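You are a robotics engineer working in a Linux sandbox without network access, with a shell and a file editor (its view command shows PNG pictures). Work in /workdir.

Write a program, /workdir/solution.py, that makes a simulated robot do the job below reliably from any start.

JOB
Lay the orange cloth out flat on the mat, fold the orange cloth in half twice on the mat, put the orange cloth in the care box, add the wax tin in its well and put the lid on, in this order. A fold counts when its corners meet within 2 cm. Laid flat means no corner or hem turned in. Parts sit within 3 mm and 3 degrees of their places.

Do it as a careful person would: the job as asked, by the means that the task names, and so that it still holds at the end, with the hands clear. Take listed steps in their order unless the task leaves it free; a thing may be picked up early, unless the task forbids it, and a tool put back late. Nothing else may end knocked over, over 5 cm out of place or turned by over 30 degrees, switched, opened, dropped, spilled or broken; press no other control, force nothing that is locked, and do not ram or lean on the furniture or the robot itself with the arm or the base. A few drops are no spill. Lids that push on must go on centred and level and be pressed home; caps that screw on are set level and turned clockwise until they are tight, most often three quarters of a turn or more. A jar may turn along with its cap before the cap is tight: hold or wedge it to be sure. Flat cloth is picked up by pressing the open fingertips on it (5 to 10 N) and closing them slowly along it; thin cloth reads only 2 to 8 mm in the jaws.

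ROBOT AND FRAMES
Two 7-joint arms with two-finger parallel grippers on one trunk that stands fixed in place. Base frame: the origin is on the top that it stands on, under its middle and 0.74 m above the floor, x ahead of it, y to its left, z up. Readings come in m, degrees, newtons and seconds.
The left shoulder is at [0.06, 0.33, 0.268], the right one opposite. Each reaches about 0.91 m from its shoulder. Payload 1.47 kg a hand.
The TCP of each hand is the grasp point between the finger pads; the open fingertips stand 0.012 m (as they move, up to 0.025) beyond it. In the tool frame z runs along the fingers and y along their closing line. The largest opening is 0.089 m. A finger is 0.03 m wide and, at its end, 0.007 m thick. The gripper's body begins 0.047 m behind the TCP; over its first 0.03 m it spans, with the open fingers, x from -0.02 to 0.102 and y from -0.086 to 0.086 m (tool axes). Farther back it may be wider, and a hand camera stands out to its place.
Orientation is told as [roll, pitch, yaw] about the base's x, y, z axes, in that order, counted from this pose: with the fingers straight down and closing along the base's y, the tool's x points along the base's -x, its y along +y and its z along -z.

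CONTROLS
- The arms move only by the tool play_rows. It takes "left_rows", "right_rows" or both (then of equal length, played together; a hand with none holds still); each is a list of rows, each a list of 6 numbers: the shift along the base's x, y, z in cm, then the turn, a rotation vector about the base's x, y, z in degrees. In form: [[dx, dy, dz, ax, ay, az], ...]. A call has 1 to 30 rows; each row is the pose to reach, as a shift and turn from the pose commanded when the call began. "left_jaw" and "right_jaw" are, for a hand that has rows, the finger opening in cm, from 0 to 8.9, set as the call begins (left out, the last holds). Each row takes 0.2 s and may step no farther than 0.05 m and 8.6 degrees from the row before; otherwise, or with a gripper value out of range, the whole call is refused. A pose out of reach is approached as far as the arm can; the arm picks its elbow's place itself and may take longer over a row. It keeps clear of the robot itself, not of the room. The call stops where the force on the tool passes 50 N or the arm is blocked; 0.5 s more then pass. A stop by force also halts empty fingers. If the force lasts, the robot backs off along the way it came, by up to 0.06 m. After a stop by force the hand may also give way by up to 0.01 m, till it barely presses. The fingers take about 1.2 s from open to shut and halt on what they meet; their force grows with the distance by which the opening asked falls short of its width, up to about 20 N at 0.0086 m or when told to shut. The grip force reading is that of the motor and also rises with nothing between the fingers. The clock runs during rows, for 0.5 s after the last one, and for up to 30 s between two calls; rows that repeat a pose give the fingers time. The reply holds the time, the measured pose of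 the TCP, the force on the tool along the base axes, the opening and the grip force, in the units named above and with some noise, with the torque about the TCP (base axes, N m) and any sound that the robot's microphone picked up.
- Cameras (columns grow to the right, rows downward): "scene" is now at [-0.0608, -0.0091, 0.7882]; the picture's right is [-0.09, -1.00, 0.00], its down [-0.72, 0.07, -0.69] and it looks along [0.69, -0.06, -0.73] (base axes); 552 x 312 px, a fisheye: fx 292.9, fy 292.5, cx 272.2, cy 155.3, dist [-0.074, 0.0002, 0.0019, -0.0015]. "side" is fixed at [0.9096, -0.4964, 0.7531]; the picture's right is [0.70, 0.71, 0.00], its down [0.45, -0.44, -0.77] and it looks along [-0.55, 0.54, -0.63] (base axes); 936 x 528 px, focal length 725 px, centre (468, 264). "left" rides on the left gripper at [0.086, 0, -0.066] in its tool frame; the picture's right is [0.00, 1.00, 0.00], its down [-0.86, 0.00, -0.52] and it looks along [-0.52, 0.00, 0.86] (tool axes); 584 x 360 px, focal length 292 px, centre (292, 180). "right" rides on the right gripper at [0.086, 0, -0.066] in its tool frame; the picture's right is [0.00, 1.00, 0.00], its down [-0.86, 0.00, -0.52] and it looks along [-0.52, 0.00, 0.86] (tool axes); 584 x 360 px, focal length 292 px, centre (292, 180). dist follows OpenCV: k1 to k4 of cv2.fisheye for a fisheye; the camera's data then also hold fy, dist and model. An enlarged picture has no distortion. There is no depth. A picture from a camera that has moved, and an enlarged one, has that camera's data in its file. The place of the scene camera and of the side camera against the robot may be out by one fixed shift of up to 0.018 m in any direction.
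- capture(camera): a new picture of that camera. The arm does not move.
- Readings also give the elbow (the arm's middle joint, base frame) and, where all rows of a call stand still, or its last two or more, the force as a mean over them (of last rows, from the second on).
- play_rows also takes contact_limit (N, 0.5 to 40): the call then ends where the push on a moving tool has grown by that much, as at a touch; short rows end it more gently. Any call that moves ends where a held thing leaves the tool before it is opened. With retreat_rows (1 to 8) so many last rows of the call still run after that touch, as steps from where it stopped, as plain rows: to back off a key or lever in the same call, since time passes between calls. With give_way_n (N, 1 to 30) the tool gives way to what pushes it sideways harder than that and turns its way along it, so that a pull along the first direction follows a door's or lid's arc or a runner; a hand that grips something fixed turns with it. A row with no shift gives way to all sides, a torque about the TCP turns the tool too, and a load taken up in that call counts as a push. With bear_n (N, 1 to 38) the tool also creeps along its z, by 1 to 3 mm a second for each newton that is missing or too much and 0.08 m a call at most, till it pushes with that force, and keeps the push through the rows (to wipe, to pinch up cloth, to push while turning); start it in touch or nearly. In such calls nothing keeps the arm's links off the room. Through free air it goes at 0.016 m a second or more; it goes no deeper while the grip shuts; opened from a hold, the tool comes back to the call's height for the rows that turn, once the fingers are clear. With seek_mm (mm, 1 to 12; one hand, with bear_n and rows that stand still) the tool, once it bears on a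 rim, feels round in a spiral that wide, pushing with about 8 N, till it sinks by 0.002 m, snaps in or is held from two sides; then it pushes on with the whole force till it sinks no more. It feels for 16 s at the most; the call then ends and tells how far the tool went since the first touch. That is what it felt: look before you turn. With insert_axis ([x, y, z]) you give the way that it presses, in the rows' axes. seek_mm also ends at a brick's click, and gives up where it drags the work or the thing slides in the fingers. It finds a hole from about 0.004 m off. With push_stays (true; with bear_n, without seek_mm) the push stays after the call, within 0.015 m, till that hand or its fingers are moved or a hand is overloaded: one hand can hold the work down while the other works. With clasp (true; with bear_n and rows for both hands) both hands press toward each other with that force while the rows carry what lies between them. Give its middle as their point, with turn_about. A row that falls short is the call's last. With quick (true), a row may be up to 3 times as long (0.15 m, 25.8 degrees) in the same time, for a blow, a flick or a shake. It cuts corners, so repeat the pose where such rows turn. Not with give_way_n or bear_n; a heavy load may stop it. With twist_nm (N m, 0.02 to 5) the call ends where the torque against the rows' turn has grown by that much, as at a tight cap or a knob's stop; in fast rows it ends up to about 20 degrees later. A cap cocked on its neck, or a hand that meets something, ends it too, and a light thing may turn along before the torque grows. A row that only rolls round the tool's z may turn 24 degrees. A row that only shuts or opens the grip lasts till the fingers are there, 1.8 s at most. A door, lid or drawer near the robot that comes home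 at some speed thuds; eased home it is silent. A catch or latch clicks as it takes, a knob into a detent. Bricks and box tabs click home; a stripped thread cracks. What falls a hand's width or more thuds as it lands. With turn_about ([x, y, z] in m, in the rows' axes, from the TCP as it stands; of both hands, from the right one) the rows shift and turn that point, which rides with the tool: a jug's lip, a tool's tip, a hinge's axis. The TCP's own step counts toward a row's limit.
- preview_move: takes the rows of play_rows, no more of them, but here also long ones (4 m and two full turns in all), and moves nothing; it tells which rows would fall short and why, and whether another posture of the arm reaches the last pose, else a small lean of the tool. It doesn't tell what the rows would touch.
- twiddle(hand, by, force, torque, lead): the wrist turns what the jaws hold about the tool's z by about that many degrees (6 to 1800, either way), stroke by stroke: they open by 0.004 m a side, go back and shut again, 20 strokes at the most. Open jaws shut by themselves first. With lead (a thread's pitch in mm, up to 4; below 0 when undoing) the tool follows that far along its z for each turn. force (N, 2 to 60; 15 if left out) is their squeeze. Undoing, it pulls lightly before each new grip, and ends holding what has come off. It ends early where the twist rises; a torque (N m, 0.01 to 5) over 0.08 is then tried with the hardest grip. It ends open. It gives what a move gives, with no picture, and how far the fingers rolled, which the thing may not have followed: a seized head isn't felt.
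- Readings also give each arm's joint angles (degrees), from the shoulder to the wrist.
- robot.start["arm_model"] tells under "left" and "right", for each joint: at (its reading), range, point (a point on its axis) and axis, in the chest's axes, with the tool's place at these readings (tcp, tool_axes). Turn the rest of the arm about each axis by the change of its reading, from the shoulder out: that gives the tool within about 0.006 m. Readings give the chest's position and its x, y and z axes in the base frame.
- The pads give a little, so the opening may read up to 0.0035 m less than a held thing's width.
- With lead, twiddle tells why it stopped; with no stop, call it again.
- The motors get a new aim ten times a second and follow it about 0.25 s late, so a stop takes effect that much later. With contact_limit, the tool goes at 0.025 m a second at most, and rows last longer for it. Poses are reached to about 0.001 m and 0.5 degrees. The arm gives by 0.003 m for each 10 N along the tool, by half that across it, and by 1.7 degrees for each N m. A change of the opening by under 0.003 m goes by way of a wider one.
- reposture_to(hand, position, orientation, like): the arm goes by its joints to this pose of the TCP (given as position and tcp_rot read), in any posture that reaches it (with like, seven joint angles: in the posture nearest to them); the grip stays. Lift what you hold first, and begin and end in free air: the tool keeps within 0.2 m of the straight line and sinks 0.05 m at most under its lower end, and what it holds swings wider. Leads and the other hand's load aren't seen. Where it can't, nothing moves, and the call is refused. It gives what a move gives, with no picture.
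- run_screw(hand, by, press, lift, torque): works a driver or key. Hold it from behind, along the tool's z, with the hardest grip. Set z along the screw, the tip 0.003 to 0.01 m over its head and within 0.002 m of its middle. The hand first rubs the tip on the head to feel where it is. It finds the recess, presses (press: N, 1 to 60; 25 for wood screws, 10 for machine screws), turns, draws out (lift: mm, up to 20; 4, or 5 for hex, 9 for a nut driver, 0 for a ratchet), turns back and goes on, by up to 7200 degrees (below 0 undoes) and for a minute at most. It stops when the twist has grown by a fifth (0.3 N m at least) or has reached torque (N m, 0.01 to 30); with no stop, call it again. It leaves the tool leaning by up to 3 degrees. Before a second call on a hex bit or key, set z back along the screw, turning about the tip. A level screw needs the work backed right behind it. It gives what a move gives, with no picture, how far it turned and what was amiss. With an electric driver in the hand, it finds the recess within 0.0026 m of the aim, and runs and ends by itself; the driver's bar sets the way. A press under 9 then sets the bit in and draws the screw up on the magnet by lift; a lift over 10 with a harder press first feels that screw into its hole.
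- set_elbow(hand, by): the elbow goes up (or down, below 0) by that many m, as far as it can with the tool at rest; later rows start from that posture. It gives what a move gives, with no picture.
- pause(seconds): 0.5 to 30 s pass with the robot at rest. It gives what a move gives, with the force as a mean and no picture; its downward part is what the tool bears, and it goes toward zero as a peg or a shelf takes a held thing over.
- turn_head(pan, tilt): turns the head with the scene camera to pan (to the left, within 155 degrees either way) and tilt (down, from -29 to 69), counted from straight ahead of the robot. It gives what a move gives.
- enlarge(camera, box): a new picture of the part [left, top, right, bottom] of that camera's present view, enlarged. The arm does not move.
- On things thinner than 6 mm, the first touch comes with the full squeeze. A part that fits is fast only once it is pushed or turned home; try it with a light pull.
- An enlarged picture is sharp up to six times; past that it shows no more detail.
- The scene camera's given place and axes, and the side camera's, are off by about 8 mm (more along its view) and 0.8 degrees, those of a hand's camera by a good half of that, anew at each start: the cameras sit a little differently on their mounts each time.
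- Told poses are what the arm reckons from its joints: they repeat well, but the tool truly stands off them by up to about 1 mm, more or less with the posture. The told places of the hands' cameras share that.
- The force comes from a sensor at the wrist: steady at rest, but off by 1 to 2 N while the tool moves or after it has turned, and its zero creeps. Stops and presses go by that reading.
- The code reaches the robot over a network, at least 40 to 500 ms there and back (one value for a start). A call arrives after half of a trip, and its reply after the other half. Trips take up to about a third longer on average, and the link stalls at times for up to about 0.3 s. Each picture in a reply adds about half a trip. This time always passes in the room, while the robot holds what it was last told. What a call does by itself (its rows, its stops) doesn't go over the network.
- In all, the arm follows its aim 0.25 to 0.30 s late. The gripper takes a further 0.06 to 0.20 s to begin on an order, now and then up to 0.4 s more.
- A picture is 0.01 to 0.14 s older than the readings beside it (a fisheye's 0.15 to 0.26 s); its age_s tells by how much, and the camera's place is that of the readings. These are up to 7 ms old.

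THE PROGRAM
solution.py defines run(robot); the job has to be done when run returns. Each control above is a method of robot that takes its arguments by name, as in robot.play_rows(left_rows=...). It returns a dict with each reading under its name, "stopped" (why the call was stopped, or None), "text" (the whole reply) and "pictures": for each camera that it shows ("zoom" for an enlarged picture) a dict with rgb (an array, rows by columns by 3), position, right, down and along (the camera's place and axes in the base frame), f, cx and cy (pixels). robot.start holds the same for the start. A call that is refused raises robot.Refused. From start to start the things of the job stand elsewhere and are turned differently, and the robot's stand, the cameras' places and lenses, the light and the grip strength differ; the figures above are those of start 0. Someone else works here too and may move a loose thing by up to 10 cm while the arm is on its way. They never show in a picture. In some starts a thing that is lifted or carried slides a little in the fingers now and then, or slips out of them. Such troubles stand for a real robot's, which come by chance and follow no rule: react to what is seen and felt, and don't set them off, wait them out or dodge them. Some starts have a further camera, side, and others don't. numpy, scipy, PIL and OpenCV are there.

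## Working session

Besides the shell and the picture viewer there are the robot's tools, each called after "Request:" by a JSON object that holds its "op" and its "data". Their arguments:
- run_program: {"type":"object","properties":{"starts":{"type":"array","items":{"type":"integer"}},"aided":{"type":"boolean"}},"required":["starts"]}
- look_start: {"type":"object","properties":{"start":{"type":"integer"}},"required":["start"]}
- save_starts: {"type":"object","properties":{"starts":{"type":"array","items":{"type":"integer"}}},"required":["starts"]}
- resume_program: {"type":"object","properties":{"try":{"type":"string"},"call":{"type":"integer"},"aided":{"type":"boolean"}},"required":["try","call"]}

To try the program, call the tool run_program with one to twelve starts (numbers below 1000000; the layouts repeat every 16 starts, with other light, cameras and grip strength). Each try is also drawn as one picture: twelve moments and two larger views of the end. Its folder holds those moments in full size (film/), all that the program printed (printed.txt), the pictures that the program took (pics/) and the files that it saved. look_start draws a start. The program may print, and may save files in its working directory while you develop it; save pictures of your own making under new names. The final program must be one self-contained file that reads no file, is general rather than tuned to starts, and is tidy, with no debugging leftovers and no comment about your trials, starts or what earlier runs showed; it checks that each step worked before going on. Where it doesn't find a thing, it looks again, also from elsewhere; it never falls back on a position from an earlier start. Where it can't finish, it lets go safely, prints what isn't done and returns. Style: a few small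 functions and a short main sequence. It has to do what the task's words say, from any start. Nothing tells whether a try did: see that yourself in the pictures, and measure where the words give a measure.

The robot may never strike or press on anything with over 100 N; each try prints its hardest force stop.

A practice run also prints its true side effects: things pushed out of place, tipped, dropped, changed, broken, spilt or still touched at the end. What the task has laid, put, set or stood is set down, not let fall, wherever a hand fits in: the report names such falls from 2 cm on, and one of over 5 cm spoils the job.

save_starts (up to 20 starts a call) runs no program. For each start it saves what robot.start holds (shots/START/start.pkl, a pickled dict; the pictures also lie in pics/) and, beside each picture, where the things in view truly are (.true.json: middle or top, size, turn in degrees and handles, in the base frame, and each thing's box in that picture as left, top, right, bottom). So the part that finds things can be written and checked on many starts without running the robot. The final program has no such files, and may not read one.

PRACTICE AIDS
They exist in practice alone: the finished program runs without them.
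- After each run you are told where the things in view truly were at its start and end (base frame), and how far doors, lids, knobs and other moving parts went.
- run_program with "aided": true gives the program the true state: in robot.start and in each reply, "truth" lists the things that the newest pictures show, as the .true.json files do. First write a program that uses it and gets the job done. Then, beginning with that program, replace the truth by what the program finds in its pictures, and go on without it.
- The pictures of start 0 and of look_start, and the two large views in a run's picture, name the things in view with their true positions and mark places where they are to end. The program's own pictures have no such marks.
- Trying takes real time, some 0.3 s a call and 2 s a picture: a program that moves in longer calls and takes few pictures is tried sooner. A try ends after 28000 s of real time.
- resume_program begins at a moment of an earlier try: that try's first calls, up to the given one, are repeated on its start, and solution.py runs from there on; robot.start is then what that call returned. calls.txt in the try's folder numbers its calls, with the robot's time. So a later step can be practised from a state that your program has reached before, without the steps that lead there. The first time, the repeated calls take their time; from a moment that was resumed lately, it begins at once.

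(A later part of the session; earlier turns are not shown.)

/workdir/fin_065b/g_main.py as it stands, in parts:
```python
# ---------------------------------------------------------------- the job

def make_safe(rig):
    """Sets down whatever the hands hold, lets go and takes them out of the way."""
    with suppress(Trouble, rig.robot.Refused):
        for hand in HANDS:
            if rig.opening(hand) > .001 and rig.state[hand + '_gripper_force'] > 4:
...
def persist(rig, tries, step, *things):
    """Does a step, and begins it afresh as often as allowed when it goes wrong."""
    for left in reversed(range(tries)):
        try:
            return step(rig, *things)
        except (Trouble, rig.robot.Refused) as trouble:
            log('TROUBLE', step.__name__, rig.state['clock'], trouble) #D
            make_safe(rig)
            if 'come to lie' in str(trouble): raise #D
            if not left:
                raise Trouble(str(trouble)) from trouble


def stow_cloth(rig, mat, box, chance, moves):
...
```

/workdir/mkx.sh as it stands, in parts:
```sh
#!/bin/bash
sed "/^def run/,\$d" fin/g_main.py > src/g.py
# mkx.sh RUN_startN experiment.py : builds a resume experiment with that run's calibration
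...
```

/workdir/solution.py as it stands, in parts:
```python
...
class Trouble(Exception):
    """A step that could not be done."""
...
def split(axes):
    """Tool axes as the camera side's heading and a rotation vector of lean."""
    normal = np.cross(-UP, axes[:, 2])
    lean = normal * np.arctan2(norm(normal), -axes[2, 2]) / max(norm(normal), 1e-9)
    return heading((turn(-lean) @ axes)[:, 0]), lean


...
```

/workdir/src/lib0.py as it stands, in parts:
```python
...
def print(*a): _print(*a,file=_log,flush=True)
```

```bash
cd /workdir && cat fin/e_fold.py fin/f_parts.py
```

```text
# ---------------------------------------------------------------- folding and packing the cloth

def middles(cloth, line):
    """The middles of the two opposite sides that follow each other along a heading."""
    corners = cloth.quad()
    halves = (corners + np.roll(corners, 1, 0)) / 2
    ahead = np.argmax((halves - np.roll(halves, 2, 0)) @ way(line))
    return halves[ahead - 2], halves[ahead]


def check_size(cloth, long_side):
    """The cloth, checked to be a neat rectangle half as wide as when open."""
    corners = cloth.quad()
    excess = np.sort(norm(corners - np.roll(corners, 1, 0))) - np.repeat([SIDE / 2, long_side], 2)
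    log('   excess', excess, norm(corners[:, None] - cloth.outline).min(1)) #D
    if excess.min() < -.014 or excess.max() > .016 or norm(corners[:, None] - cloth.outline).min(1).max() > .02:
        raise Trouble('a fold did not come out neatly')
    return cloth


def folding_spot(mat, box):
    """Where on the mat the half-folded cloth lies well for both hands, away from the box."""
    room = mat.half - np.maximum(abs(mat.axes()) @ [.085, .155], abs(mat.axes()) @ [0, .169])
    return mat.point(np.clip([-mat.local(box.xy)[0], mat.local([.37, .12])[1]], -room, room))


def fold_once(rig, cloth, mat, spot):
    """Lifts the cloth by its middle line, so that the halves hang together, and lays it down forward."""
    right, left = middles(cloth, mat.yaw)
    line = heading(left - right)
    ahead = .0015 * way(line - 90)
    places = {'left': left - .016 * way(line) + ahead, 'right': right + .016 * way(line) + ahead}
    if not pinch(rig, {hand: (xy, pitched(hand, xy, line)) for hand, xy in places.items()}):
        raise Trouble('the cloth was not caught for the first fold')
    hold = Hold(rig, HANDS)
    top, spin = spot - [.14, 0], wrap(90 - hold.line)
    hold.go([(hold.middle, .06, 0, LEVEL), (hold.middle, .16, 0, LEVEL), (top, .17, spin, LEVEL)], .03)
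    if has_cloth(rig, HANDS):
        hold.tighten(top, .17, spin, hold.span + .02)
        hold.span += .004
    st(rig, 'hang') #D
    hold.lay(spot + [.06, 0], 0, spin, ((.195, .135, -5), (.13, .1, -15), (.06, .05, -25), (0, .016, -30)))
    hold.release(.02, 0, .035)
    half = see_cloth(rig, spot)
    dbg(rig, half, {}, 0, 'FOLDED', .2); gaps(rig, 'FOLD1') #D
    return check_size(half, SIDE)


def scoop(rig, edge, inward, facing, roll, rise, lead, thickness):
    """One finger pins the cloth while the other pushes its edge into an arch, so that every layer is gripped."""
    opening, along = .058, way(inward)
    touch_down(rig, {'left': (edge + .025 * along, leaning(roll, inward) @ hand_down(facing))}, opening, 7)
    st(rig, 'pinned', ['left']); peek(rig, at(edge, .01), .05) #D
    step = (opening - .035) / round((opening - .035) / .006)
    while opening > .036:
        opening -= step
        slide(rig, ['left'], step / 2 * along, 7, jaw=opening)
    st(rig, 'arched', ['left']); peek(rig, at(edge, .01), .05) #D
    position, axes = rig.pose('left')
    for narrower, up in ((.026, rise), (.014, .002), (0, 0)):
        position, opening = position + at(lead * (opening - narrower) / 2 * along, up), narrower
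        if rig.move({'left': [(position, axes)] * 2}, .006, jaw=opening):
            rig.move({'left': [(position, axes)] * 2}, .006, jaw=opening)
        peek(rig, at(edge, .01), .05) #D
    st(rig, 'scooped', ['left']); gaps(rig, 'scooped'); peek(rig, rig.tip('left'), .1) #D
    if not thickness < rig.opening('left') < .025:
        raise Trouble('not every layer of the cloth was caught')
    return Hold(rig, ['left'], upright=True)


def smooth(rig, xy, offset, facing, opening):
    """Strokes the top layer by an offset, ending at a place."""
    axes, ahead = hand_down(facing), unit(offset)
    path = [tip_pose(at(xy - offset - back * ahead, z), axes, opening) for back, z in ((.035, .08), (.03, .028), (0, .017))]
    rig.travel({'left': path[0]}, opening)
    rig.move({'left': path[1:]}, .02)
    press(rig, ['left'], 4)
    slide(rig, ['left'], offset, 3, 3 + int(norm(offset) / .008))
    rig.shift(['left'], .08 * UP)


def see_quarter(rig, near, z, toward):
    """A close view of the twice-folded cloth, its free corner and how far the top layer falls short of that."""
    view = rig.look('left', near, .4)
    cloth = Cloth(rig.zoom('left', view, at(near, z), .13), near, z, .15)
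    tag = 'FOLD2' if z < .01 else 'PACKED'; gaps(rig, tag); keep(rig, view, near, tag) #D
    if not .2 < cloth.share < .29:
        raise Trouble('the cloth does not lie folded twice')
    log('   short', cloth.shortfall(toward)[1], 'share %.3f' % cloth.share) #D
    return check_size(cloth, SIDE / 2), *cloth.shortfall(toward)


def even_out(rig, near, toward):
    """Strokes the top layer until its corner meets the others, which lie along a heading."""
    for strokes_left in (2, 1, 0):
        cloth, corner, short = see_quarter(rig, near, .008, toward)
        if norm(short) < (.011 if strokes_left else .013):
            return cloth
        if norm(short) > .026 or not strokes_left:
            raise Trouble('the corners of the folded cloth do not meet')
        smooth(rig, corner + .04 * unit(cloth.middle - corner), short - .005 * unit(short), toward - 45, .01)


def fold_again(rig, cloth):
    """Carries one end of the half-folded cloth over to the other."""
    start, goal = middles(cloth, 90)
    toward, middle = heading(goal - start), (start + goal) / 2
    corner = goal - .03 * way(toward) + .055 * way(toward + 90)
    touch_down(rig, {'left': (corner, hand_down(toward - 90))}, .01, 4)
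    slide(rig, ['left'], .0075 * way(toward + 12), 4, 4)
    rig.shift(['left'], .06 * UP)
    gaps(rig, 'shifted'); peek(rig, at(middle, 0), .12) #D
    hold = scoop(rig, start, toward, toward - 90, 3, .004, 1.1, .004)
    arc = ((-.085, .035, 0), (-.047, .075, 0), (0, .09, -10), (.042, .075, -20), (.078, .04, -30), (.098, .02, -35))
    hold.go([(middle + ahead * way(toward) + .04 * max(ahead, 0) * way(toward + 90), z, 0, leaning(roll, toward))
             for ahead, z, roll in arc], .025)
    hold.release(.035, toward, .04)
    gaps(rig, 'released'); peek(rig, at(goal - .07 * way(toward), 0), .1) #D
    smooth(rig, goal - .025 * way(toward) + .012 * way(toward + 90), .008 * way(toward), toward, WIDE)
    gaps(rig, 'stroked'); peek(rig, at(goal - .07 * way(toward), 0), .1) #D
    return even_out(rig, (middle + goal) / 2, toward + 45)


def pack(rig, cloth, box):
    """Takes the cloth by its first fold and trails it in over the box's far rim."""
    find(rig, box)
    hems, fold = middles(cloth, 0)
    inward, bay = heading(hems - fold), box.point(BAY)
    hold = scoop(rig, fold, inward, inward - 90, 4.5, .003, 1, .0066)
    spin, end = wrap(box.yaw - inward), box.point(BAY - [.028, 0])
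    hold.go([(hold.middle, z, 0, LEVEL) for z in (.04, .19)], .035)
    st(rig, 'hang', ['left']); gaps(rig, 'hang'); peek(rig, rig.tip('left') - .04 * UP, .1) #D
    hold.lay(end, box.yaw + 180, spin, ((.168, .19, 0), (.168, .16, 0), (.118, .12, 0), (.068, .09, 0), (.023, .065, 0), (.003, .04, 0), (0, .02, 0)))
    if not has_cloth(rig, ['left']):
        raise Trouble('the cloth slipped out')
    gaps(rig, 'down'); peek(rig, at(bay, .03)) #D
    let_go(rig, ['left'], .05)
    gaps(rig, 'laid'); peek(rig, at(bay, .03)) #D
    packed, _, short = see_quarter(rig, bay, .015, box.yaw - 45)
    dbg(rig, packed, {}, 0, 'PACKED', .2); log('   bay', abs(box.local(packed.outline) - BAY).max(0)) #D
    if norm(short) > .014 or (abs(box.local(packed.outline) - BAY) > BAY_HALF + .006).any():
        raise Trouble('the cloth does not lie neatly in the box')

# ---------------------------------------------------------------- tin and lid

WELL = np.array([.0673, .0963])
TIN_WIDTH, TIN_GRIP, TIN_ROLL = .046, .01, 20
KNOB_TOP, KNOB_GRIP, KNOB_WIDTH, PLUG_DEPTH = .039, .019, .03, .006


def twist_of(hand, pose):
    return wrap(split(pose[1])[0] - bearing(hand, pose[0]))


def in_reach(hand, pose):
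    return .175 < stretch(hand, *pose) < .62 and abs(twist_of(hand, pose)) < 140


def is_clear(rig, hand, pose):
    """Whether the arm gets down to a pose without meeting the robot itself."""
    rotation = np.degrees(swing(rig.axes(hand), pose[1]))
    rows = [[*100 * (pose[0] + rise * UP - rig.position(hand)), *rotation] for rise in (.12, 0)]
    return 'every row is in reach' in rig.robot.preview_move(**{hand + '_rows': np.round(rows, 2).tolist()})['text']


def grasps(hand, thing, height, width, pitches, twists=(0, -30, 30, -60, 60, -90, 90)):
    """Poses of the tool that close squarely on a thing's axis at a height, the plainest first."""
    tip = thing.solid([0, 0], height)
    for pitch, twist in product(pitches, twists):
        pose = tip_pose(tip, thing.tilt() @ hand_down(bearing(hand, tip) + twist, pitch), width)
        if in_reach(hand, pose):
            yield pose


def pitches(most):
    return sorted(range(-most, most + 1, 5), key=abs)


def holds(rig, hand, width):
    return -.007 < rig.opening(hand) - width < .004


def shows_tin(view, tin):
    """Whether the tin's yellow fills the place where its top should be."""
    tint = sample(view.tint, view.project(tin.solid(.75 * tin.outline()[0][None], tin.top)))
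    log('   shows', (tint[..., 0] - tint[..., 1] > .35).mean()) #D
    return (tint[..., 0] - tint[..., 1] > .35).mean() > .7


def take(rig, hand, thing, pose, width):
    """Grips the thing at a pose, watching a small one on the way down."""
    if pose is None:
        raise Trouble(f'the {thing.name} is out of reach')
    rig.travel({hand: (pose[0] + .1 * UP, pose[1])}, WIDE)
    if thing.round:
        seen = thing.xy
        if not sight(thing, rig.view(hand)) or norm(thing.xy - seen) > .015:
            raise Trouble(f'the {thing.name} has been moved')
        log('   last look', thing.xy - seen, thing.pose - true_pose(rig, thing)) #D
        pose = pose[0] + at(thing.xy - seen, 0), pose[1]
    blocked = (rig.move({hand: [(pose[0] + .035 * UP, pose[1])]}, .03, jaw=width + .03)
               or thing.round and not shows_tin(rig.view(hand), thing)
               or rig.move({hand: [pose]}, .01, contact_limit=4 if thing.round else 8))
    if not blocked:
        rig.hold([hand], 2, jaw=width + .004)
        rig.hold([hand], 4, jaw=0)
    st(rig, 'took', [hand]); truth(rig, thing) #D
    if blocked or not holds(rig, hand, width):
        raise Trouble(f'the {thing.name} was not caught')


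def moved(thing, pose, foot, spin):
    """Where the tool goes to stand a thing, which it grips at a pose, level at a place and turned by some degrees."""
    rotation = turn(np.radians(spin) * UP) @ thing.tilt().T
    return foot + rotation @ (pose[0] - thing.solid([0, 0], 0)), rotation @ pose[1]


def carry(rig, hand, thing, goal, obstacles):
    """Takes a held thing to above a pose, clear of the arm's base and as low as the things on the way allow."""
    level, width = rig.position(hand)[2] - thing.pose[3] + .017, rig.opening(hand)

    def raised(position, axes, radius):
        xy = SHOULDER[hand] + max(radius, norm(position[:2] - SHOULDER[hand])) * way(bearing(hand, position))
        need = max(other.top - max(other.distance(xy) - norm(thing.half) - .03, 0) / 2 for other in obstacles)
        return at(xy, level + max(need, 0)), axes
    stop = rig.move({hand: [raised(rig.position(hand), thing.tilt().T @ rig.axes(hand), 0)]}, .03)
    rig.leave_post(hand)
    arc = rig.arc(hand, *goal)
    stop = stop or rig.move({hand: [raised(*arc(share), norm(thing.half) + .1) for share in np.linspace(0, 1, 12)]}, .035)
    st(rig, 'carried', [hand]); truth(rig, thing) #D
    if stop or abs(rig.opening(hand) - width) > .004:
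        raise Trouble(f'the {thing.name} did not stay in the hand')


def set_down(rig, hand, pose):
    """Lowers a held thing to a pose, the last part by feel; returns how far above that it stopped."""
    rig.move({hand: [(pose[0] + .018 * UP, pose[1])]}, .02)
    rig.move({hand: [pose]}, .004, contact_limit=4)
    return rig.position(hand)[2] - pose[0][2]


def put_on_mat(rig, hand, thing, mat, obstacles):
    """Stands the thing that the hand has just gripped on the mat."""
    spot = mat.xy + .06 * unit(SHOULDER['right'] - mat.xy)
    spin = bearing(hand, spot) - bearing(hand, thing.xy)
    goal = moved(thing, rig.pose(hand), at(spot, -.006), spin)
    carry(rig, hand, thing, goal, obstacles)
    set_down(rig, hand, goal)
    let_go(rig, [hand], .07)
    thing.pose = np.r_[spot, thing.yaw + spin, mat.top, 0, 0]


def rub_home(rig, home, force, slack=.002):
    """Presses on a part and rubs it round in growing circles until the fingertips are down at a height."""
    for radius in (0, .002, .0035, .006):
        if radius:
            circle = [[*100 * radius * way(side), 0, 0, 0, 0] for side in range(0, 361, 30)]
            rig.command({'left': circle + [STILL]}, bear_n=force)
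        press(rig, ['left'], force)
        log('   rub', radius, '%.4f' % (rig.tip('left')[2] - home), rig.force('left')) #D
        if rig.tip('left')[2] < home + slack:
            return rig.tip('left')[2] > home - .003
    return False


def press_home(rig, top, facing, force):
    """Presses on a part with the shut fingers; tells whether its top is down where it belongs."""
    axes = leaned('left', top, hand_down(facing))
    rig.travel({'left': tip_pose(top + .06 * UP, axes)}, 0)
    rig.hold(['left'], 2)
    set_down(rig, 'left', tip_pose(top, axes))
    seated = rub_home(rig, top[2], force)
    rig.shift(['left'], .1 * UP)
    return seated


def well_pose(box, pitch):
    """The pose that holds the tin in its well, rolled so that the outer finger clears the box's wall."""
    roll = leaning(TIN_ROLL, box.yaw)
    foot = at(box.point(WELL - [.0014, 0]), BOX_FLOOR + .002 + TIN_WIDTH / 2 * np.sin(np.radians(TIN_ROLL)))
    return tip_pose(foot + roll @ UP * (.032 - TIN_GRIP), roll @ hand_down(box.yaw - 90, pitch), TIN_WIDTH)


def crowding(pose, box):
    """By how much the fingers, opened for the tin, come too near to the box's walls."""
    points = pose[0] + np.array([(0, 0), *product((-.016, .016), (-.05, .05))]) @ pose[1].T[:2]
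    outside = (abs(box.local(points)) - box.half).max(1) + .004
    return max(.009 - (outside * np.sign(outside[0])).min(), 0)


def fetch_tin(rig, tin, box, lid, mat):
    """Takes the tin to its well, or to the mat if no grip serves for the well; tells whether it is at the well."""
    hand = 'left' if tin.xy[1] > .02 or mat.distance(tin.xy) == 0 else 'right'
    park(rig, other(hand))
    raised = min(box.distance(tin.xy), lid.distance(tin.xy)) == 0
    tin.pose[3], height = mat.top * (mat.distance(tin.xy) == 0) + .012 * raised, tin.top - TIN_GRIP
    plans = [(pose, well_pose(box, pitch)) for pitch in pitches(25) if in_reach('left', well_pose(box, pitch))
             for pose in grasps(hand, tin, height, TIN_WIDTH, [pitch]) if hand == 'left' and not raised]
    plans += [(pose, None) for pose in grasps(hand, tin, height - .006, TIN_WIDTH, pitches(45))]
    plans.sort(key=lambda plan: round(crowding(plan[0], box) / .004))
    pose, goal = next((plan for plan in plans if is_clear(rig, hand, plan[0])), (None, None))
    log('   tin plan', hand, pose and split(pose[1]), goal is not None) #D
    take(rig, hand, tin, pose, TIN_WIDTH)
    if goal is None:
        put_on_mat(rig, hand, tin, mat, [box, lid])
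        return False
    carry(rig, hand, tin, goal, [box, lid])
    short = set_down(rig, hand, goal)
    st(rig, 'tin down %.4f' % short, ['left']); truth(rig, tin, box); sidezoom(rig, goal[0], .06) #D
    rig.hold([hand], 3, jaw=TIN_WIDTH + .005)
    truth(rig, tin, box) #D
    rig.shift([hand], -.03 * goal[1][:, 2], .07 * UP - .03 * goal[1][:, 2], step=.02)
    tin.pose[:4] = *box.point(WELL), 0, BOX_FLOOR
    return True


def put_tin(rig, tin, box, lid, mat):
    """Stands the tin in its well and presses it home."""
    find(rig, box)
    for _ in range(3):
        find(rig, tin)
        if norm(tin.xy - box.point(WELL)) < .02 or fetch_tin(rig, tin, box, lid, mat):
            break
    else:
        raise Trouble('the wax tin did not get to its well')
    seated = press_home(rig, at(tin.xy, BOX_FLOOR + tin.top), box.yaw - 90, 5)
    truth(rig, tin, box) #D
    if not seated:
        raise Trouble('the wax tin does not sit in its well')


def lid_plans(lid, box):
    """Grips on the knob from which the lid can be turned and set on the box, as (cost, grip, goal)."""
    for pitch in pitches(30):
        for pose in grasps('left', lid, KNOB_GRIP, KNOB_WIDTH, [pitch], range(-135, 136, 15)):
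            goal = moved(lid, pose, at(box.xy, box.top - PLUG_DEPTH), box.yaw - lid.yaw)
            if in_reach('left', goal):
                yield abs(pitch) + .05 * max(abs(twist_of('left', pose)), abs(twist_of('left', goal))), pose, goal


def find_lid(rig, lid, box, mat):
    """Measures the lid; if it has come to lie on something, it is first laid on the mat."""
    view = find(rig, lid)
    if lid.pose[3] > .012:
        take(rig, 'left', lid, next(grasps('left', lid, KNOB_GRIP, KNOB_WIDTH, pitches(30)), None), KNOB_WIDTH)
        put_on_mat(rig, 'left', lid, mat, [box])
        view = find(rig, lid)
    lid.pose[3:] = mat.top * (mat.distance(lid.xy) == 0), 0, 0
    turn_by_print(lid, view, -1)


def put_lid(rig, lid, box, mat):
    """Sets the lid on the box and presses it home; if it does not go in, it is laid on the mat."""
    find_lid(rig, lid, box, mat)
    find(rig, box)
    find_lid(rig, lid, box, mat)
    _, pose, goal = min(lid_plans(lid, box), key=lambda plan: plan[0], default=(0, None, None))
    log('   lid plan', lid.pose - true_pose(rig, lid), box.pose - true_pose(rig, box)) #D
    take(rig, 'left', lid, pose, KNOB_WIDTH)
    carry(rig, 'left', lid, goal, [box])
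    short = set_down(rig, 'left', goal)
    st(rig, 'lid down %.4f' % short, ['left']); truth(rig, lid, box); sidezoom(rig, goal[0], .13) #D
    lid.pose = box.pose + [0, 0, 0, box.top - PLUG_DEPTH, 0, 0]
    if not rub_home(rig, lid.pose[3] + KNOB_GRIP, 6, .004):
        put_on_mat(rig, 'left', lid, mat, [box])
        raise Trouble('the lid did not go on')
    let_go(rig, ['left'], .06)
    truth(rig, lid, box) #D
    if not press_home(rig, lid.solid([0, 0], KNOB_TOP), box.yaw - 90, 6):
        raise Trouble('the lid does not sit on the box')
    truth(rig, lid, box) #D
```

```bash
cd /workdir && cat fin/b_vision.py fin/c_motion.py | head -c 29000
```

```text
# ---------------------------------------------------------------- pictures

# Colours as log(red/green), log(blue/green) against the table's own colour: middle and spread.
TINTS = {'table': ((0., 0.), (.11, .15)), 'mat': ((.15, .38), (.12, .15)),
         'wood': ((.32, .11), (.13, .17)), 'brass': ((.5, -.9), (.22, .55))}


def chroma(rgb):
    smooth = cv2.GaussianBlur(rgb.astype(np.float32), (0, 0), .8) + 2
    return np.log(smooth[..., [0, 2]] / smooth[..., [1]])


def sample(image, uv):
    uv = np.asarray(uv, np.float32) - .5
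    return cv2.remap(image, uv[..., 0], uv[..., 1], cv2.INTER_LINEAR)


class Camera:
    """What is learnt about a hand camera: the error of its mount and its colour cast."""

    def __init__(self):
        self.mount = np.zeros(6)
        self.greens = []

    def balance(self, rgb):
        tint = chroma(rgb).reshape(-1, 2)
        green = tint[(tint < -.12).all(1)]
        if len(green) > .1 * len(tint) and len(self.greens) < 5:
            self.greens.append(np.median(green, 0))
        return np.median(self.greens, 0) if self.greens else np.array([-.3, -.23])


class View:
    """One picture of a hand camera."""

    def __init__(self, picture, camera):
        self.rgb, self.camera = picture['rgb'], camera
        self.focal, self.middle = picture['f'], np.array([picture['cx'], picture['cy']])
        self.told_place = np.array(picture['position'])
        self.told_axes = np.array([picture[k] for k in ('right', 'down', 'along')])
        self.tint = chroma(self.rgb) - camera.balance(self.rgb).astype(np.float32)
        rows, columns = np.indices(self.rgb.shape[:2])
        across, down = (columns - self.middle[0]) / self.focal, (rows - self.middle[1]) / self.focal
        self.clear = ((down < .15) | (abs(across) < .33)).astype(np.float32)

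    def place(self):
        return self.told_place + self.camera.mount[3:] @ self.told_axes

    def axes(self):
        return turn(self.camera.mount[:3]) @ self.told_axes

    def project(self, points):
        local = (points - self.place()) @ self.axes().T
        return self.middle + self.focal * local[..., :2] / np.maximum(local[..., 2:], 1e-3)

    def like(self, colour):
        """How much each pixel looks like that colour, from 0 to 1."""
        middle, spread = TINTS[colour]
        return np.exp(-(((self.tint - middle) / spread) ** 2).sum(-1) ** 2).astype(np.float32)


class Map:
    """A square grid on a level plane; columns run along x, rows along y."""

    def __init__(self, middle, half, cell, z):
        self.origin, self.cell = np.asarray(middle, float) - half, cell
        self.size = int(2 * half / cell)
        self.points = at(self.xy(np.dstack(np.indices((self.size, self.size))[::-1])), z)

    def xy(self, pixel):
        return self.origin + np.asarray(pixel) * self.cell

    def pixel(self, xy):
        return (np.asarray(xy)[..., :2] - self.origin) / self.cell

    def draw(self, view, image):
        return sample(image, view.project(self.points))

    def blend(self, views, colour, unseen):
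        total, weight = .01 * unseen, .01
        for view in views:
            steep = ((view.place()[2] / norm(self.points - view.place())) ** 8).astype(np.float32)
            seen = self.draw(view, view.clear) * steep
            total, weight = total + seen * self.draw(view, view.like(colour)), weight + seen
        return total / weight


class Thing:
    """A rigid thing with an upright outline. Its pose is x, y, a turn in degrees, a rise and a tilt."""

    def __init__(self, name, colour, size, foot, top, pattern, round=False, rises=()):
        self.name, self.colour, self.foot, self.top = name, colour, foot, top
        self.half, self.pattern, self.round, self.rises = np.array(size) / 2, pattern, round, rises
        self.pose, self.yaws = np.zeros(6), [0] if round else range(0, 360, 3)

    @property
    def xy(self):
        return self.pose[:2].copy()

    @property
    def yaw(self):
        return self.pose[2]

    def axes(self):
        return np.array([way(self.yaw), way(self.yaw + 90)])

    def point(self, local):
        return self.xy + np.asarray(local) @ self.axes()

    def tilt(self):
        return turn(at(self.pose[4:], 0))

    def solid(self, local, z):
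        """Points of the thing in space, from their place in its own axes and their height over its foot."""
        return at(self.xy, self.pose[3]) + at(np.asarray(local) @ self.axes(), z) @ self.tilt().T

    def local(self, xy):
        return (np.asarray(xy)[..., :2] - self.xy) @ self.axes().T

    def distance(self, xy):
        """How far a point lies outside the thing."""
        return norm(np.maximum(abs(self.local(xy)) - self.half, 0))

    def outline(self):
        """Points round the outline and their outward directions, in the thing's own axes."""
        if self.round:
            outward = way(np.arange(0, 360, 6)).T
            return outward * self.half, outward
        outward = np.repeat(way(np.arange(0, 360, 90)).T, 20, 0)
        along = np.tile(np.linspace(-.92, .92, 20), 4)[:, None] * outward[:, ::-1]
        return (outward + along) * self.half, outward


def locate(thing, views, middle, half, avoid=(), rise=0):
    """Sets the thing roughly where its pattern of colours fits best; returns the fit, up to 1."""
    grid = Map(middle, half, .005, thing.top + rise)
    layers = {part[0]: grid.blend(views, part[0], .3) for part in thing.pattern}
    free = np.ones((grid.size, grid.size), bool)
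    for place in avoid:
        free &= norm(grid.points[..., :2] - place) > .05
    reach = int((norm(thing.half) + .03) / grid.cell)
    offsets = (np.dstack(np.indices((2 * reach + 1,) * 2)[::-1]) - reach) * grid.cell
    best = -1
    for yaw in thing.yaws:
        local, score = offsets @ np.array([way(yaw), way(yaw + 90)]).T, free
        for colour, wanted, inside in thing.pattern:
            kernel = inside(local[..., 0], local[..., 1]).astype(np.float32)
            share = cv2.filter2D(layers[colour], -1, kernel / kernel.sum(), borderType=cv2.BORDER_CONSTANT)
            score = score * (share if wanted else 1 - share)
        if score.max() > best:
            best = score.max()
            thing.pose = np.r_[grid.xy(np.unravel_index(score.argmax(), score.shape)[::-1]), yaw, rise, 0, 0]
    return max(best, 0) ** (1 / len(thing.pattern))


def edges(thing, view, reach):
    """Finds the thing's silhouette within reach pixels of where it is expected."""
    local, outward = thing.outline()
    z = np.where(((thing.local(view.place()) - local) * outward).sum(1) > 0, thing.foot, thing.top)
    uv = view.project(thing.solid(local, z))
    along = unit(view.project(thing.solid(local + .001 * outward[:, ::-1] * [-1, 1], z)) - uv + 1e-9)
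    normal = along[:, ::-1] * [-1, 1]
    steps = np.arange(-reach - 2.5, reach + 2.6, .5)
    lines = uv[:, None] + steps[:, None] * normal[:, None]
    colour, like = sample(view.rgb.astype(np.float32), lines), sample(np.minimum(4 * view.like(thing.colour), 1), lines)
    change = norm(colour[:, 7:-3] - colour[:, 3:-7])
    score = change * np.clip(like[:, :-10] - like[:, 10:], 0, 1)
    peak = abs(steps[5:-5] - steps[5:-5][score.argmax(1)][:, None]) <= 1.5
    weight = peak * change ** 4 + 1e-9
    found = uv + normal * ((weight * steps[5:-5]).sum(1) / weight.sum(1))[:, None]
    good = (score.max(1) > 8) & (sample(view.clear, lines).min(1) > .9)
    return local[good], z[good], found[good], normal[good]


def refine(thing, views, calibrate=False):
    """Fits the thing, and on request the camera's mount, to the edges seen; returns the share that fits."""
    camera = views[0].camera
    scale = np.r_[.01, .01, 3., np.array([.01, .05, .05]) * bool(thing.rises), [.008 * calibrate] * 6]
    for reach in (12, 6, 3, 2):
        hits, start = [(view, *edges(thing, view, reach)) for view in views], np.r_[thing.pose, camera.mount]

        def misses(step):
            thing.pose, camera.mount = np.split(start + step * scale, 2)
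            return np.concatenate([((view.project(thing.solid(local, z)) - found) * normal).sum(1)
                                   for view, local, z, found, normal in hits] + [.3 * step])

        left = misses(least_squares(misses, np.zeros(12), loss='cauchy', f_scale=reach / 5).x)[:-12]
    return (abs(left) < 1.4).sum() / len(thing.outline()[0])


def patch(x0, x1, y0, y1):
    return lambda x, y: (x > x0) & (x < x1) & (y > y0) & (y < y1)


def band(half_x, half_y, width):
    return lambda x, y: abs(np.maximum(abs(x) - half_x, abs(y) - half_y) - width / 2) < width / 2


def make_things():
    mat = Thing('mat', 'mat', (.39, .39), 0, .003, [
        ('mat', True, patch(-.19, .19, -.19, .19)),
        ('table', True, band(.195, .195, .015)), ('table', False, band(.17, .17, .02))])
    box = Thing('care box', 'wood', (.211, .262), 0, .056, [
        ('wood', True, band(.095, .121, .01)), ('wood', True, patch(-.105, .105, .121, .131)),
        ('mat', False, patch(-.1, .1, -.125, .06)), ('wood', False, patch(-.085, .055, .075, .115)),
        ('table', False, patch(-.1, .1, -.125, .06)), ('table', False, patch(-.095, .095, .07, .13)),
        ('wood', False, band(.11, .135, .02))])
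    lid = Thing('lid', 'wood', (.211, .262), .005, .013, [
        ('wood', True, patch(-.085, .085, -.11, .11)), ('wood', True, band(.085, .11, .02)),
        ('wood', False, band(.107, .133, .015))], rises=(.03, .055))
    tin = Thing('wax tin', 'brass', (.046, .046), .032, .032, [
        ('brass', True, lambda x, y: np.hypot(x, y) < .021),
        ('brass', False, lambda x, y: abs(np.hypot(x, y) - .04) < .008)], round=True)
    return mat, box, lid, tin


# ---------------------------------------------------------------- moving

WIDE = .089
STILL = [0.] * 6
POST_ROOM = .13


def finger_reach(opening):
    """How far the fingertips stand beyond the TCP."""
    return .025 - .013 * (opening / WIDE) ** 3


def tip_pose(tip, axes, opening=0):
    return tip - axes[:, 2] * finger_reach(opening), axes


def bearing(hand, point):
    return heading(np.asarray(point)[:2] - SHOULDER[hand])


def stretch(hand, position, axes):
    """Distance from the shoulder to the wrist for a pose of the tool."""
    arm = position - .247 * axes[:, 2] - at(SHOULDER[hand], SHOULDER_Z)
    return norm(arm - .076 * unit(arm - axes[:, 2] * (arm @ axes[:, 2])))


def leaned(hand, tip, axes, toward=None, most=50):
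    """Tool axes, leaning toward or away from a heading no more than the reach to a point demands, or None."""
    for lean in sorted(range(-most, most + 1), key=abs):
        tilted = leaning(lean, bearing(hand, tip) if toward is None else toward) @ axes
        if .17 < stretch(hand, tip_pose(tip, tilted)[0], tilted) < .625:
            return tilted
    return None


def split(axes):
    """Tool axes as the camera side's heading and a rotation vector of lean."""
    normal = np.cross(-UP, axes[:, 2])
    lean = normal * np.arctan2(norm(normal), -axes[2, 2]) / max(norm(normal), 1e-9)
    return heading((turn(-lean) @ axes)[:, 0]), lean


def swing(before, after):
    return Rotation.from_matrix(after @ before.T).as_rotvec()


def rows_needed(before, after, step):
    return max(norm(after[0] - before[0]) / step, np.degrees(norm(swing(before[1], after[1]))) / 8)


class Rig:
    """The robot's controls in terms of poses: (TCP position, tool axes)."""

    def __init__(self, robot):
        self.robot, self.state = robot, robot.start
        self.cameras = {hand: Camera() for hand in HANDS}

    def position(self, hand):
        return np.array(self.state[hand + '_position'], float)

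    def axes(self, hand):
        return Rotation.from_euler('xyz', self.state[hand + '_tcp_rot'], degrees=True).as_matrix() @ FINGERS_DOWN

    def pose(self, hand):
        return self.position(hand), self.axes(hand)

    def opening(self, hand):
        return self.state[hand + '_opening']

    def force(self, hand):
        return np.array(self.state[hand + '_contact_force'], float)

    def tip(self, hand):
        return self.position(hand) + self.axes(hand)[:, 2] * finger_reach(self.opening(hand))

    def command(self, rows, jaw=None, **options):
        """One call of play_rows; returns why it stopped, or an empty text."""
        for hand in rows:
            options[hand + '_rows'] = np.round(rows[hand], 3).tolist()
            if jaw is not None:
                options[hand + '_jaw'] = round(100 * jaw, 2)
        self.state = self.robot.play_rows(**options)
        return self.state['stopped'] or ''

    def hold(self, hands, rows, jaw=None, **options):
        return self.command({hand: [STILL] * rows for hand in hands}, jaw, **options)

    def follow(self, paths, jaw=None, **options):
        """Plays a list of poses for each hand."""
        base = {hand: self.pose(hand) for hand in paths}
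        while any(paths.values()):
            stop = self.command({hand: [[*100 * (position - base[hand][0]), *np.degrees(swing(base[hand][1], axes))]
                                        for position, axes in path[:30]] for hand, path in paths.items()},
                                jaw, **options)
            if not stop:
                done, base = 30, {hand: path[:30][-1] for hand, path in paths.items()}
            elif 'left the tool' in stop and all(self.opening(hand) > .012 for hand in paths):
                base = {hand: self.pose(hand) for hand in paths}
                done = np.argmin(sum(np.array([rows_needed(base[hand], pose, .04) for pose in path])
                                     for hand, path in paths.items()))
            else:
                return stop
            paths = {hand: path[done:] for hand, path in paths.items()}
        return ''

    def move(self, waypoints, step=.04, jaw=None, **options):
        """Goes straight through each hand's waypoints, the hands keeping time with each other."""
        paths = {hand: [self.pose(hand)] for hand in waypoints}
        for poses in zip(*waypoints.values()):
            legs = {hand: (paths[hand][-1], pose) for hand, pose in zip(waypoints, poses)}
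            count = int(max(rows_needed(*leg, step) for leg in legs.values())) + 1
            for hand, ((start, before), (end, after)) in legs.items():
                paths[hand] += [(start + share * (end - start), turn(share * swing(before, after)) @ before)
                                for share in np.arange(1, count + 1) / count]
        return self.follow({hand: path[1:] for hand, path in paths.items()}, jaw, **options)

    def shift(self, hands, *offsets, **options):
        """Moves the hands by offsets from where they are now."""
        return self.move({hand: [(self.position(hand) + offset, self.axes(hand)) for offset in offsets]
                          for hand in hands}, **options)

    def arc(self, hand, position, axes):
        """The way to a pose, clear of shoulder and camera post, the wrist's turn in range, as a function of 0 to 1."""
        ends = np.array([np.r_[point, wrap(facing - bearing(hand, point)), lean] for point, (facing, lean) in
                         ((self.position(hand), split(self.axes(hand))), (position, split(axes)))])
        wrist = self.state[hand + '_joint angles'][6] * (1 if hand == 'left' else -1)
        ends[0, 3] = wrist + wrap(ends[0, 3] - wrist)
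        nearest, inside = min(.27, *norm(ends[:, :2] - SHOULDER[hand])), np.maximum(POST_ROOM - norm(ends[:, :2]), 0)

        def pose(share):
            x, y, z, twist, *lean = ends[0] + share * (ends[1] - ends[0])
            side = bearing(hand, [x, y])
            xy = SHOULDER[hand] + max(nearest, norm([x, y] - SHOULDER[hand])) * way(side)
            xy *= max(1, (POST_ROOM - inside @ [(1 - share) ** 4, share ** 4]) / norm(xy))
            return at(xy, z), turn(lean) @ hand_down(side + twist)
        return pose

    def leave_post(self, hand):
        """Takes a hand that is close to the camera post straight away from it."""
        xy = self.position(hand)[:2]
        if norm(xy) < POST_ROOM:
            self.shift([hand], at(POST_ROOM * unit(xy) - xy, 0))

    def travel(self, goals, jaw=None, step=.048):
        """Takes each hand through free air to its goal and checks that it arrived."""
        for hand in goals:
            self.leave_post(hand)
        arcs = {hand: self.arc(hand, *goal) for hand, goal in goals.items()}
        count = int(max(50 * rows_needed(arc(k / 50), arc((k + 1) / 50), step)
                        for arc in arcs.values() for k in range(50))) + 1
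        stop = self.follow({hand: [arc((k + 1) / count) for k in range(count)] for hand, arc in arcs.items()}, jaw)
        self.expect(goals, stop)
        for hand in goals:
            self.raise_elbow(hand)

    def raise_elbow(self, hand):
        """Brings an elbow that has strayed sideways back over its arm."""
        elbow = np.array(self.state[hand + '_elbow'][:2]) - SHOULDER[hand]
        if abs(cross(way(bearing(hand, self.position(hand) - .25 * self.axes(hand)[:, 2])), elbow)) > .07:
            with suppress(self.robot.Refused):
                self.state = self.robot.set_elbow(hand=hand, by=.15)

    def expect(self, goals, stop=''):
        for hand, goal in goals.items():
            if rows_needed(self.pose(hand), goal, .015) > 1:
                raise Trouble(f'the {hand} hand did not get to its place {stop}')

    def view(self, hand):
        return View(self.robot.capture(camera=hand)['pictures'][hand], self.cameras[hand])

    def zoom(self, hand, view, point, half):
        """An enlarged view of what lies within half of a point."""
        pixels = half * view.focal / norm(point - view.place())
        middle, reach = view.project(point), np.array([1.62, 1.]) * pixels
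        box = np.clip([middle - reach, middle + reach], 0, view.rgb.shape[1::-1])
        reply = self.robot.enlarge(camera=hand, box=box.astype(int).ravel().tolist())
        return View(reply['pictures']['zoom'], self.cameras[hand])

    def look(self, hand, xy, height, twist=0, lean=24):
        """A view from above a point, or from as near to that as the arm comfortably gets."""
        side = bearing(hand, xy)
        axes = hand_down(side + twist, lean)
        for radius in sorted(np.arange(.25, .75, .01), key=lambda r: abs(r - norm(xy - SHOULDER[hand]))):
            position = at(SHOULDER[hand] + radius * way(side), height) - axes @ CAMERA_IN_TOOL
            if .2 < stretch(hand, position, axes) < .6:
                break
        self.travel({hand: (position, axes)}, WIDE)
        return self.view(hand)


def let_go(rig, hands, opening, rise=.1):
    rig.hold(hands, 2, jaw=opening)
    rig.shift(hands, .02 * UP, rise * UP, step=.035)


def slide(rig, hands, offset, force, rows=3, jaw=None):
    """Moves the fingertips along the surface that they press on, by one offset or by one for each hand."""
    return rig.command({hand: [[*100 * whole * (k + 1) / rows, 0, 0, 0, 0] for k in range(rows)]
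                        for hand, whole in zip(hands, np.broadcast_to(offset, (len(hands), 2)))}, jaw, bear_n=force)


def press(rig, hands, force):
    for _ in range(4):
        rig.hold(hands, 2, bear_n=force)
        if all(rig.force(hand)[2] > .55 * force for hand in hands):
            return
```

```bash
cd /workdir && cat fin/d_find.py; cat mk.sh undef.py summ.sh corners.py; ls; ls runs 2>/dev/null | tail -5
```

```text
# ---------------------------------------------------------------- finding things

PARKED = {'left': (np.array([.33, .45, .3]), hand_down(20)), 'right': (np.array([.3, -.45, .3]), hand_down(-20))}
PARKED_JOINTS = [0, -42, 0, 140, 0, 83, 0]
WORK_AREA = np.array([.35, .15]), .7


def other(hand):
    return HANDS[hand == 'left']


def park(rig, hand):
    """Takes a hand out of the way and unwinds its arm if that is stuck or in an odd posture."""
    position, axes = PARKED[hand]
    if norm(rig.position(hand) - position) > .02:
        with suppress(Trouble):
            rig.travel({hand: PARKED[hand]})
    odd = abs(np.subtract(rig.state[hand + '_joint angles'], PARKED_JOINTS)).max() > 100
    if odd or norm(rig.position(hand) - position) > .02:
        log('   REPOSTURE', hand, rig.state[hand + '_joint angles']) #D
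        angles = Rotation.from_matrix(axes @ FINGERS_DOWN).as_euler('xyz', degrees=True)
        with suppress(rig.robot.Refused):
            rig.state = rig.robot.reposture_to(hand=hand, position=position.tolist(), orientation=angles.tolist(),
                                               like=PARKED_JOINTS)
    rig.expect({hand: PARKED[hand]})


def look_at(rig, xy, height):
    """A view of a place, by the left hand wherever that gets there easily."""
    hand = 'left' if xy[1] > -.04 or xy[1] > -.12 and xy[0] > .3 else 'right'
    park(rig, other(hand))
    close = norm(xy - SHOULDER[hand]) < .25 and height < .4
    return rig.look(hand, xy, height, lean=0 if close else 25)


def sweep(rig, hand, sides=(80, 15, -45), radius=.35):
    """Views of the table from high above, round the hand's shoulder."""
    park(rig, other(hand))
    sign = 1 if hand == 'left' else -1
    return [rig.look(hand, SHOULDER[hand] + radius * way(sign * side), .55) for side in sides]


def wide_searches(rig):
    """Ever more views of the table, for as long as the caller asks for them."""
    views = []
    for hand, sides, radius in (('left', (80, 15, -45), .35), ('right', (20, -35), .3), ('left', (-30, 10, 50), .5)):
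        views += sweep(rig, hand, sides, radius)
        yield views


def face_front(mat, views):
    """Turns the mat's frame so that its -y side is the one at the table's edge."""
    grid = Map(mat.xy, .5, .01, 0)
    table, local = grid.blend(views, 'table', 0), mat.local(grid.points)
    beyond = [table[local @ way(side - 90) > .23].mean() + (way(mat.yaw + side - 90)[0] < 0) for side in (0, 90, 180, 270)]
    mat.pose[2] = wrap(mat.yaw + 90 * np.argmin(beyond))


def turn_by_print(thing, view, side):
    """Turns the thing's frame so that its end with the most print lies on that side along y."""
    x, y = np.meshgrid(np.arange(-.07, .07, .001), np.arange(.055, .1, .001))
    grey = view.rgb.mean(2).astype(np.float32)
    ink = [sample(cv2.blur(grey, (9, 9)) - grey, view.project(thing.solid(np.dstack([x, end * y]), thing.top))).std()
           for end in (side, -side)]
    log('   print', thing.name, ink) #D
    thing.pose[2] = wrap(thing.yaw + 180 * (ink[1] > ink[0]))


def survey(rig, mat, box, loose):
    """Finds the mat and the box, calibrates the left camera, and notes roughly where the loose things are."""
    for views in wide_searches(rig):
        if locate(mat, views, *WORK_AREA) > .65:
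            break
    else:
        raise Trouble('the mat was not found')
    park(rig, 'right')
    spot = SHOULDER['left'] + max(.33, norm(mat.xy - SHOULDER['left'])) * unit(mat.xy - SHOULDER['left'])
    views = views + [rig.look('left', spot, .5, -65), rig.look('left', spot, .45, 65)]
    refine(mat, [view for view in views if view.camera is rig.cameras['left']], calibrate=True)
    face_front(mat, views)
    for thing in (box, *loose):
        locate(thing, views, *WORK_AREA)
    turn_by_print(box, find(rig, box), 1)
    box.yaws = box.yaw + np.arange(-30, 31, 3)


def fit_share(thing, view):
    """Fits the thing; a lid counts only if it is wood all over and nowhere below the table."""
    share = refine(thing, [view])
    if thing.rises:
        face = thing.solid(Map(np.zeros(2), 1, .05, 0).points[..., :2] * .9 * thing.half, thing.top)
        seen = sample(view.clear, view.project(face)) > .5
        wood = sample(view.like(thing.colour), view.project(face)) > .1
        log('      face %.2f %.3f' % ((wood & seen).sum() / max(seen.sum(), 1), face[..., 2].min())) #D
        share *= (wood & seen).sum() > .85 * seen.sum() and face[..., 2].min() > .003
    return share, thing.pose


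def sight(thing, view):
    """Fits the thing to one view, about the place where it was last seen; tells whether it is there."""
    known = thing.pose.copy()
    fits = [fit_share(thing, view)]
    for rise in (0, *thing.rises):
        tried = []
        while (len(tried) < 3 and max(share for share, _ in fits) < .9
               and locate(thing, [view], known[:2], .17 + norm(thing.half), tried, rise) > .55):
            tried.append(thing.xy)
            fits.append(fit_share(thing, view))
    log('   sight', thing.name, [('%.2f' % a, b) for a, b in fits]) #D
    share, pose = max(fits, key=lambda fit: fit[0])
    seen = share > (.5 if thing.round or pose[3] > .02 else .72)
    thing.pose = pose if seen else known
    return seen


def find(rig, thing):
    """Measures the thing from straight above, searching the table if it is not where it was last seen."""
    searches, tried = wide_searches(rig), []
    for _ in range(6):
        expected = thing.xy
        view = look_at(rig, expected, .3 if thing.round else .43)
        if not sight(thing, view):
            tried.append(expected)
            if locate(thing, next(searches, [view]), *WORK_AREA, tried) < .5:
                thing.pose[:2] = tried.pop(0)
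        elif norm(thing.xy - expected) < .04:
            log('   found', thing.name, thing.pose - true_pose(rig, thing)) #D
            return view
    raise Trouble(f'the {thing.name} was not found')


#!/bin/bash
cd /workdir; cat "$@" > solution.py; python3 -m py_compile solution.py; python3 undef.py; date +%T
import symtable,builtins,sys
src=open('/workdir/solution.py').read(); top=symtable.symtable(src,'s','exec')
known={s.get_name() for s in top.get_symbols() if s.is_assigned() or s.is_imported() or s.is_namespace()}|set(dir(builtins))
used=set()
def walk(t):
    for s in t.get_symbols():
        if s.is_referenced() and (s.is_global() or t is top):
            used.add(s.get_name())
            if s.get_name() not in known: print('UNDEFINED',s.get_name(),'in',t.get_name())
    for c in t.get_children(): walk(c)
walk(top)
if len(sys.argv)>1: print('unused',sorted(known-set(dir(builtins))-used))
for d in $(ls -d runs/$1_* | sort -t t -k3 -n); do echo == $d; grep -E "^#|TROUBLE|FAILED|DONE" $d/log.txt | sed -E 's/^#[0-9]+ call [0-9]+ t [0-9]+ //; s/ share /:/; s/Traceback.*//' | cut -c1-110| tr '\n' '|'; echo; done
import sys,glob,re,json,numpy as np
np.set_printoptions(linewidth=200)
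for d in sorted(glob.glob('runs/%s_*'%sys.argv[1]),key=lambda s:int(s.split('start')[1])):
    L=open(d+'/log.txt').read().splitlines(); print('==',d)
    yaw=45; b=[.661,.2654,45]; order=None
    for l in L:
        if l.startswith('mat '): b=json.loads(l.split(' box ')[1].split(' lid ')[0]); yaw=b[2]
        if 'scooped [' in l and 'gaps' not in l: print('   ',l.strip()[:90])
        m=re.match(r'\s+gaps (\w+) (\[\[.*\]\]) (\[.*\]) (\S+) (\S+)',l)
        if not m: continue
        tag=m.group(1); c=np.array(json.loads(m.group(2)),float); g=json.loads(m.group(3))
        if tag=='FOLD1' or order is None:
            st=np.argsort(c[:,1]); a,b_=st[:2],st[2:]
            # layer order in the finished quarter, bottom to top
            lo=b_[np.argmin(c[b_,2]+1e-3*c[b_,0])]; hi=b_[b_!=lo][0]
            adj=[k for k in a if (k-lo)%2==1][0]
            order=[lo,hi,a[a!=adj][0],adj]
        c=c[order if len(sys.argv)<3 else [int(k) for k in sys.argv[2]]]
        if tag in('down','laid','PACKED'):
            t=np.radians(yaw); u=np.array([np.cos(t),np.sin(t)]); v=np.array([u[1],-u[0]]); bay=np.array(b[:2])*1000+29*v
            c=np.c_[(c[:,:2]-bay)@v,(c[:,:2]-bay)@u,c[:,2]]
        print('  %-9s'%tag,' '.join('(%4d %4d %3d)'%tuple(p) for p in c),'max',max(g) if max(g)<150 else sorted(g)[1],m.group(4),m.group(5))
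__pycache__
boxv.py
corners.py
dbg.py
fin
fin_060
fin_065b
kp.py
mk.sh
mkd.sh
mkh.sh
mkres.py
mkx.sh
mont.py
old
pics
queue.json
reg.py
runs
shots
show.sh
solution.py
src
start0
summ.sh
tbox.py
tbox2.py
tdraw.py
tinv.py
tlid.py
tlid2.py
tmp
tools.py
top.py
tr.py
tst.py
undef.py
076_start42
077_start42
078_start42
079_start42
080_start42
```

```bash
cd /workdir && python3 - <<'E'
import re
p='fin/g_main.py'; s=open(p).read()
s=s.replace("""                raise Trouble(str(trouble)) from trouble
""","""                raise Trouble(str(trouble)) from trouble
            print(f'Beginning the step again, because {trouble}.')
""")
s=s.replace("# ---------------------------------------------------------------- the job\n\n","# ---------------------------------------------------------------- the job\n\nMOVES = 80  # how many moves may be spent on laying the cloth flat\n\n\n")
open(p,'w').write(s)
E
cat > mkf.sh <<'E'
#!/bin/bash
cd /workdir
python3 - <<'P'
import re
parts=[open('fin/%s.py'%n).read() for n in 'a_head b_vision c_motion d_find e_cloth e_fold f_parts g_main'.split()]
parts=['\n'.join(l for l in p.splitlines() if not l.rstrip().endswith('#D')).strip('\n') for p in parts]
open('solution.py','w').write('\n\n\n'.join(parts)+'\n')
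P
python3 -m py_compile solution.py; python3 undef.py x; wc -l solution.py; awk 'length>130' solution.py | wc -l; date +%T
E
chmod +x mkf.sh; ./mkf.sh; tail -50 solution.py; grep -n -E "log\(|dbg|truth|peek|#D|open\(" solution.py; python3 -m pyflakes solution.py 2>&1 | head; cp solution.py tmp/final_081.py; cp -r fin fin_081
```

```text
unused ['run']
1395 solution.py
2
00:48:19
# ---------------------------------------------------------------- the job

MOVES = 80  # how many moves may be spent on laying the cloth flat


def make_safe(rig):
    """Sets down whatever the hands hold, lets go and takes them out of the way."""
    with suppress(Trouble, rig.robot.Refused):
        for hand in HANDS:
            if rig.opening(hand) > .001 and rig.state[hand + '_gripper_force'] > 4:
                rig.shift([hand], min(0, .02 - rig.tip(hand)[2]) * UP, step=.02, contact_limit=4)
                rig.hold([hand], 3, jaw=min(rig.opening(hand) + .025, WIDE))
        rig.move({hand: [(at(rig.position(hand), max(rig.position(hand)[2], .2)), rig.axes(hand))] for hand in HANDS})
        rig.hold(HANDS, 1, jaw=WIDE)
        for hand in sorted(HANDS, key=lambda hand: -rig.position(hand)[2]):
            park(rig, hand)


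def persist(rig, tries, step, *things):
    """Does a step, and begins it afresh as often as allowed when it goes wrong."""
    for left in reversed(range(tries)):
        try:
            return step(rig, *things)
        except (Trouble, rig.robot.Refused) as trouble:
            make_safe(rig)
            if not left:
                raise Trouble(str(trouble)) from trouble
            print(f'Beginning the step again, because {trouble}.')


def stow_cloth(rig, mat, box, chance, moves):
    """Lays the cloth flat, folds it twice and packs it."""
    flat = lay_flat(rig, mat, box, chance, moves)
    half = fold_once(rig, flat, mat, folding_spot(mat, box))
    pack(rig, fold_again(rig, half), box)


def run(robot):
    rig, (mat, box, lid, tin) = Rig(robot), make_things()
    to_do = ['cloth laid flat, folded and packed', 'wax tin in its well', 'lid on']
    try:
        persist(rig, 2, survey, mat, box, [lid, tin])
        steps = ((10, stow_cloth, mat, box, np.random.default_rng(0), iter(range(MOVES))),
                 (8, put_tin, tin, box, lid, mat), (10, put_lid, lid, box, mat))
        for step in steps:
            persist(rig, *step)
            to_do.pop(0)
        make_safe(rig)
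    except Trouble as trouble:
        print(f'Stopped, because {trouble}. Not done: {"; ".join(to_do)}.')
74:# Colours as log(red/green), log(blue/green) against the table's own colour: middle and spread.
81:    return np.log(smooth[..., [0, 2]] / smooth[..., [1]])
692:        grey, shorts = np.log(sample(self.view.rgb.mean(2).astype(np.float32), self.view.project(points)) + 5), []
python3.13: No module named pyflakes
```

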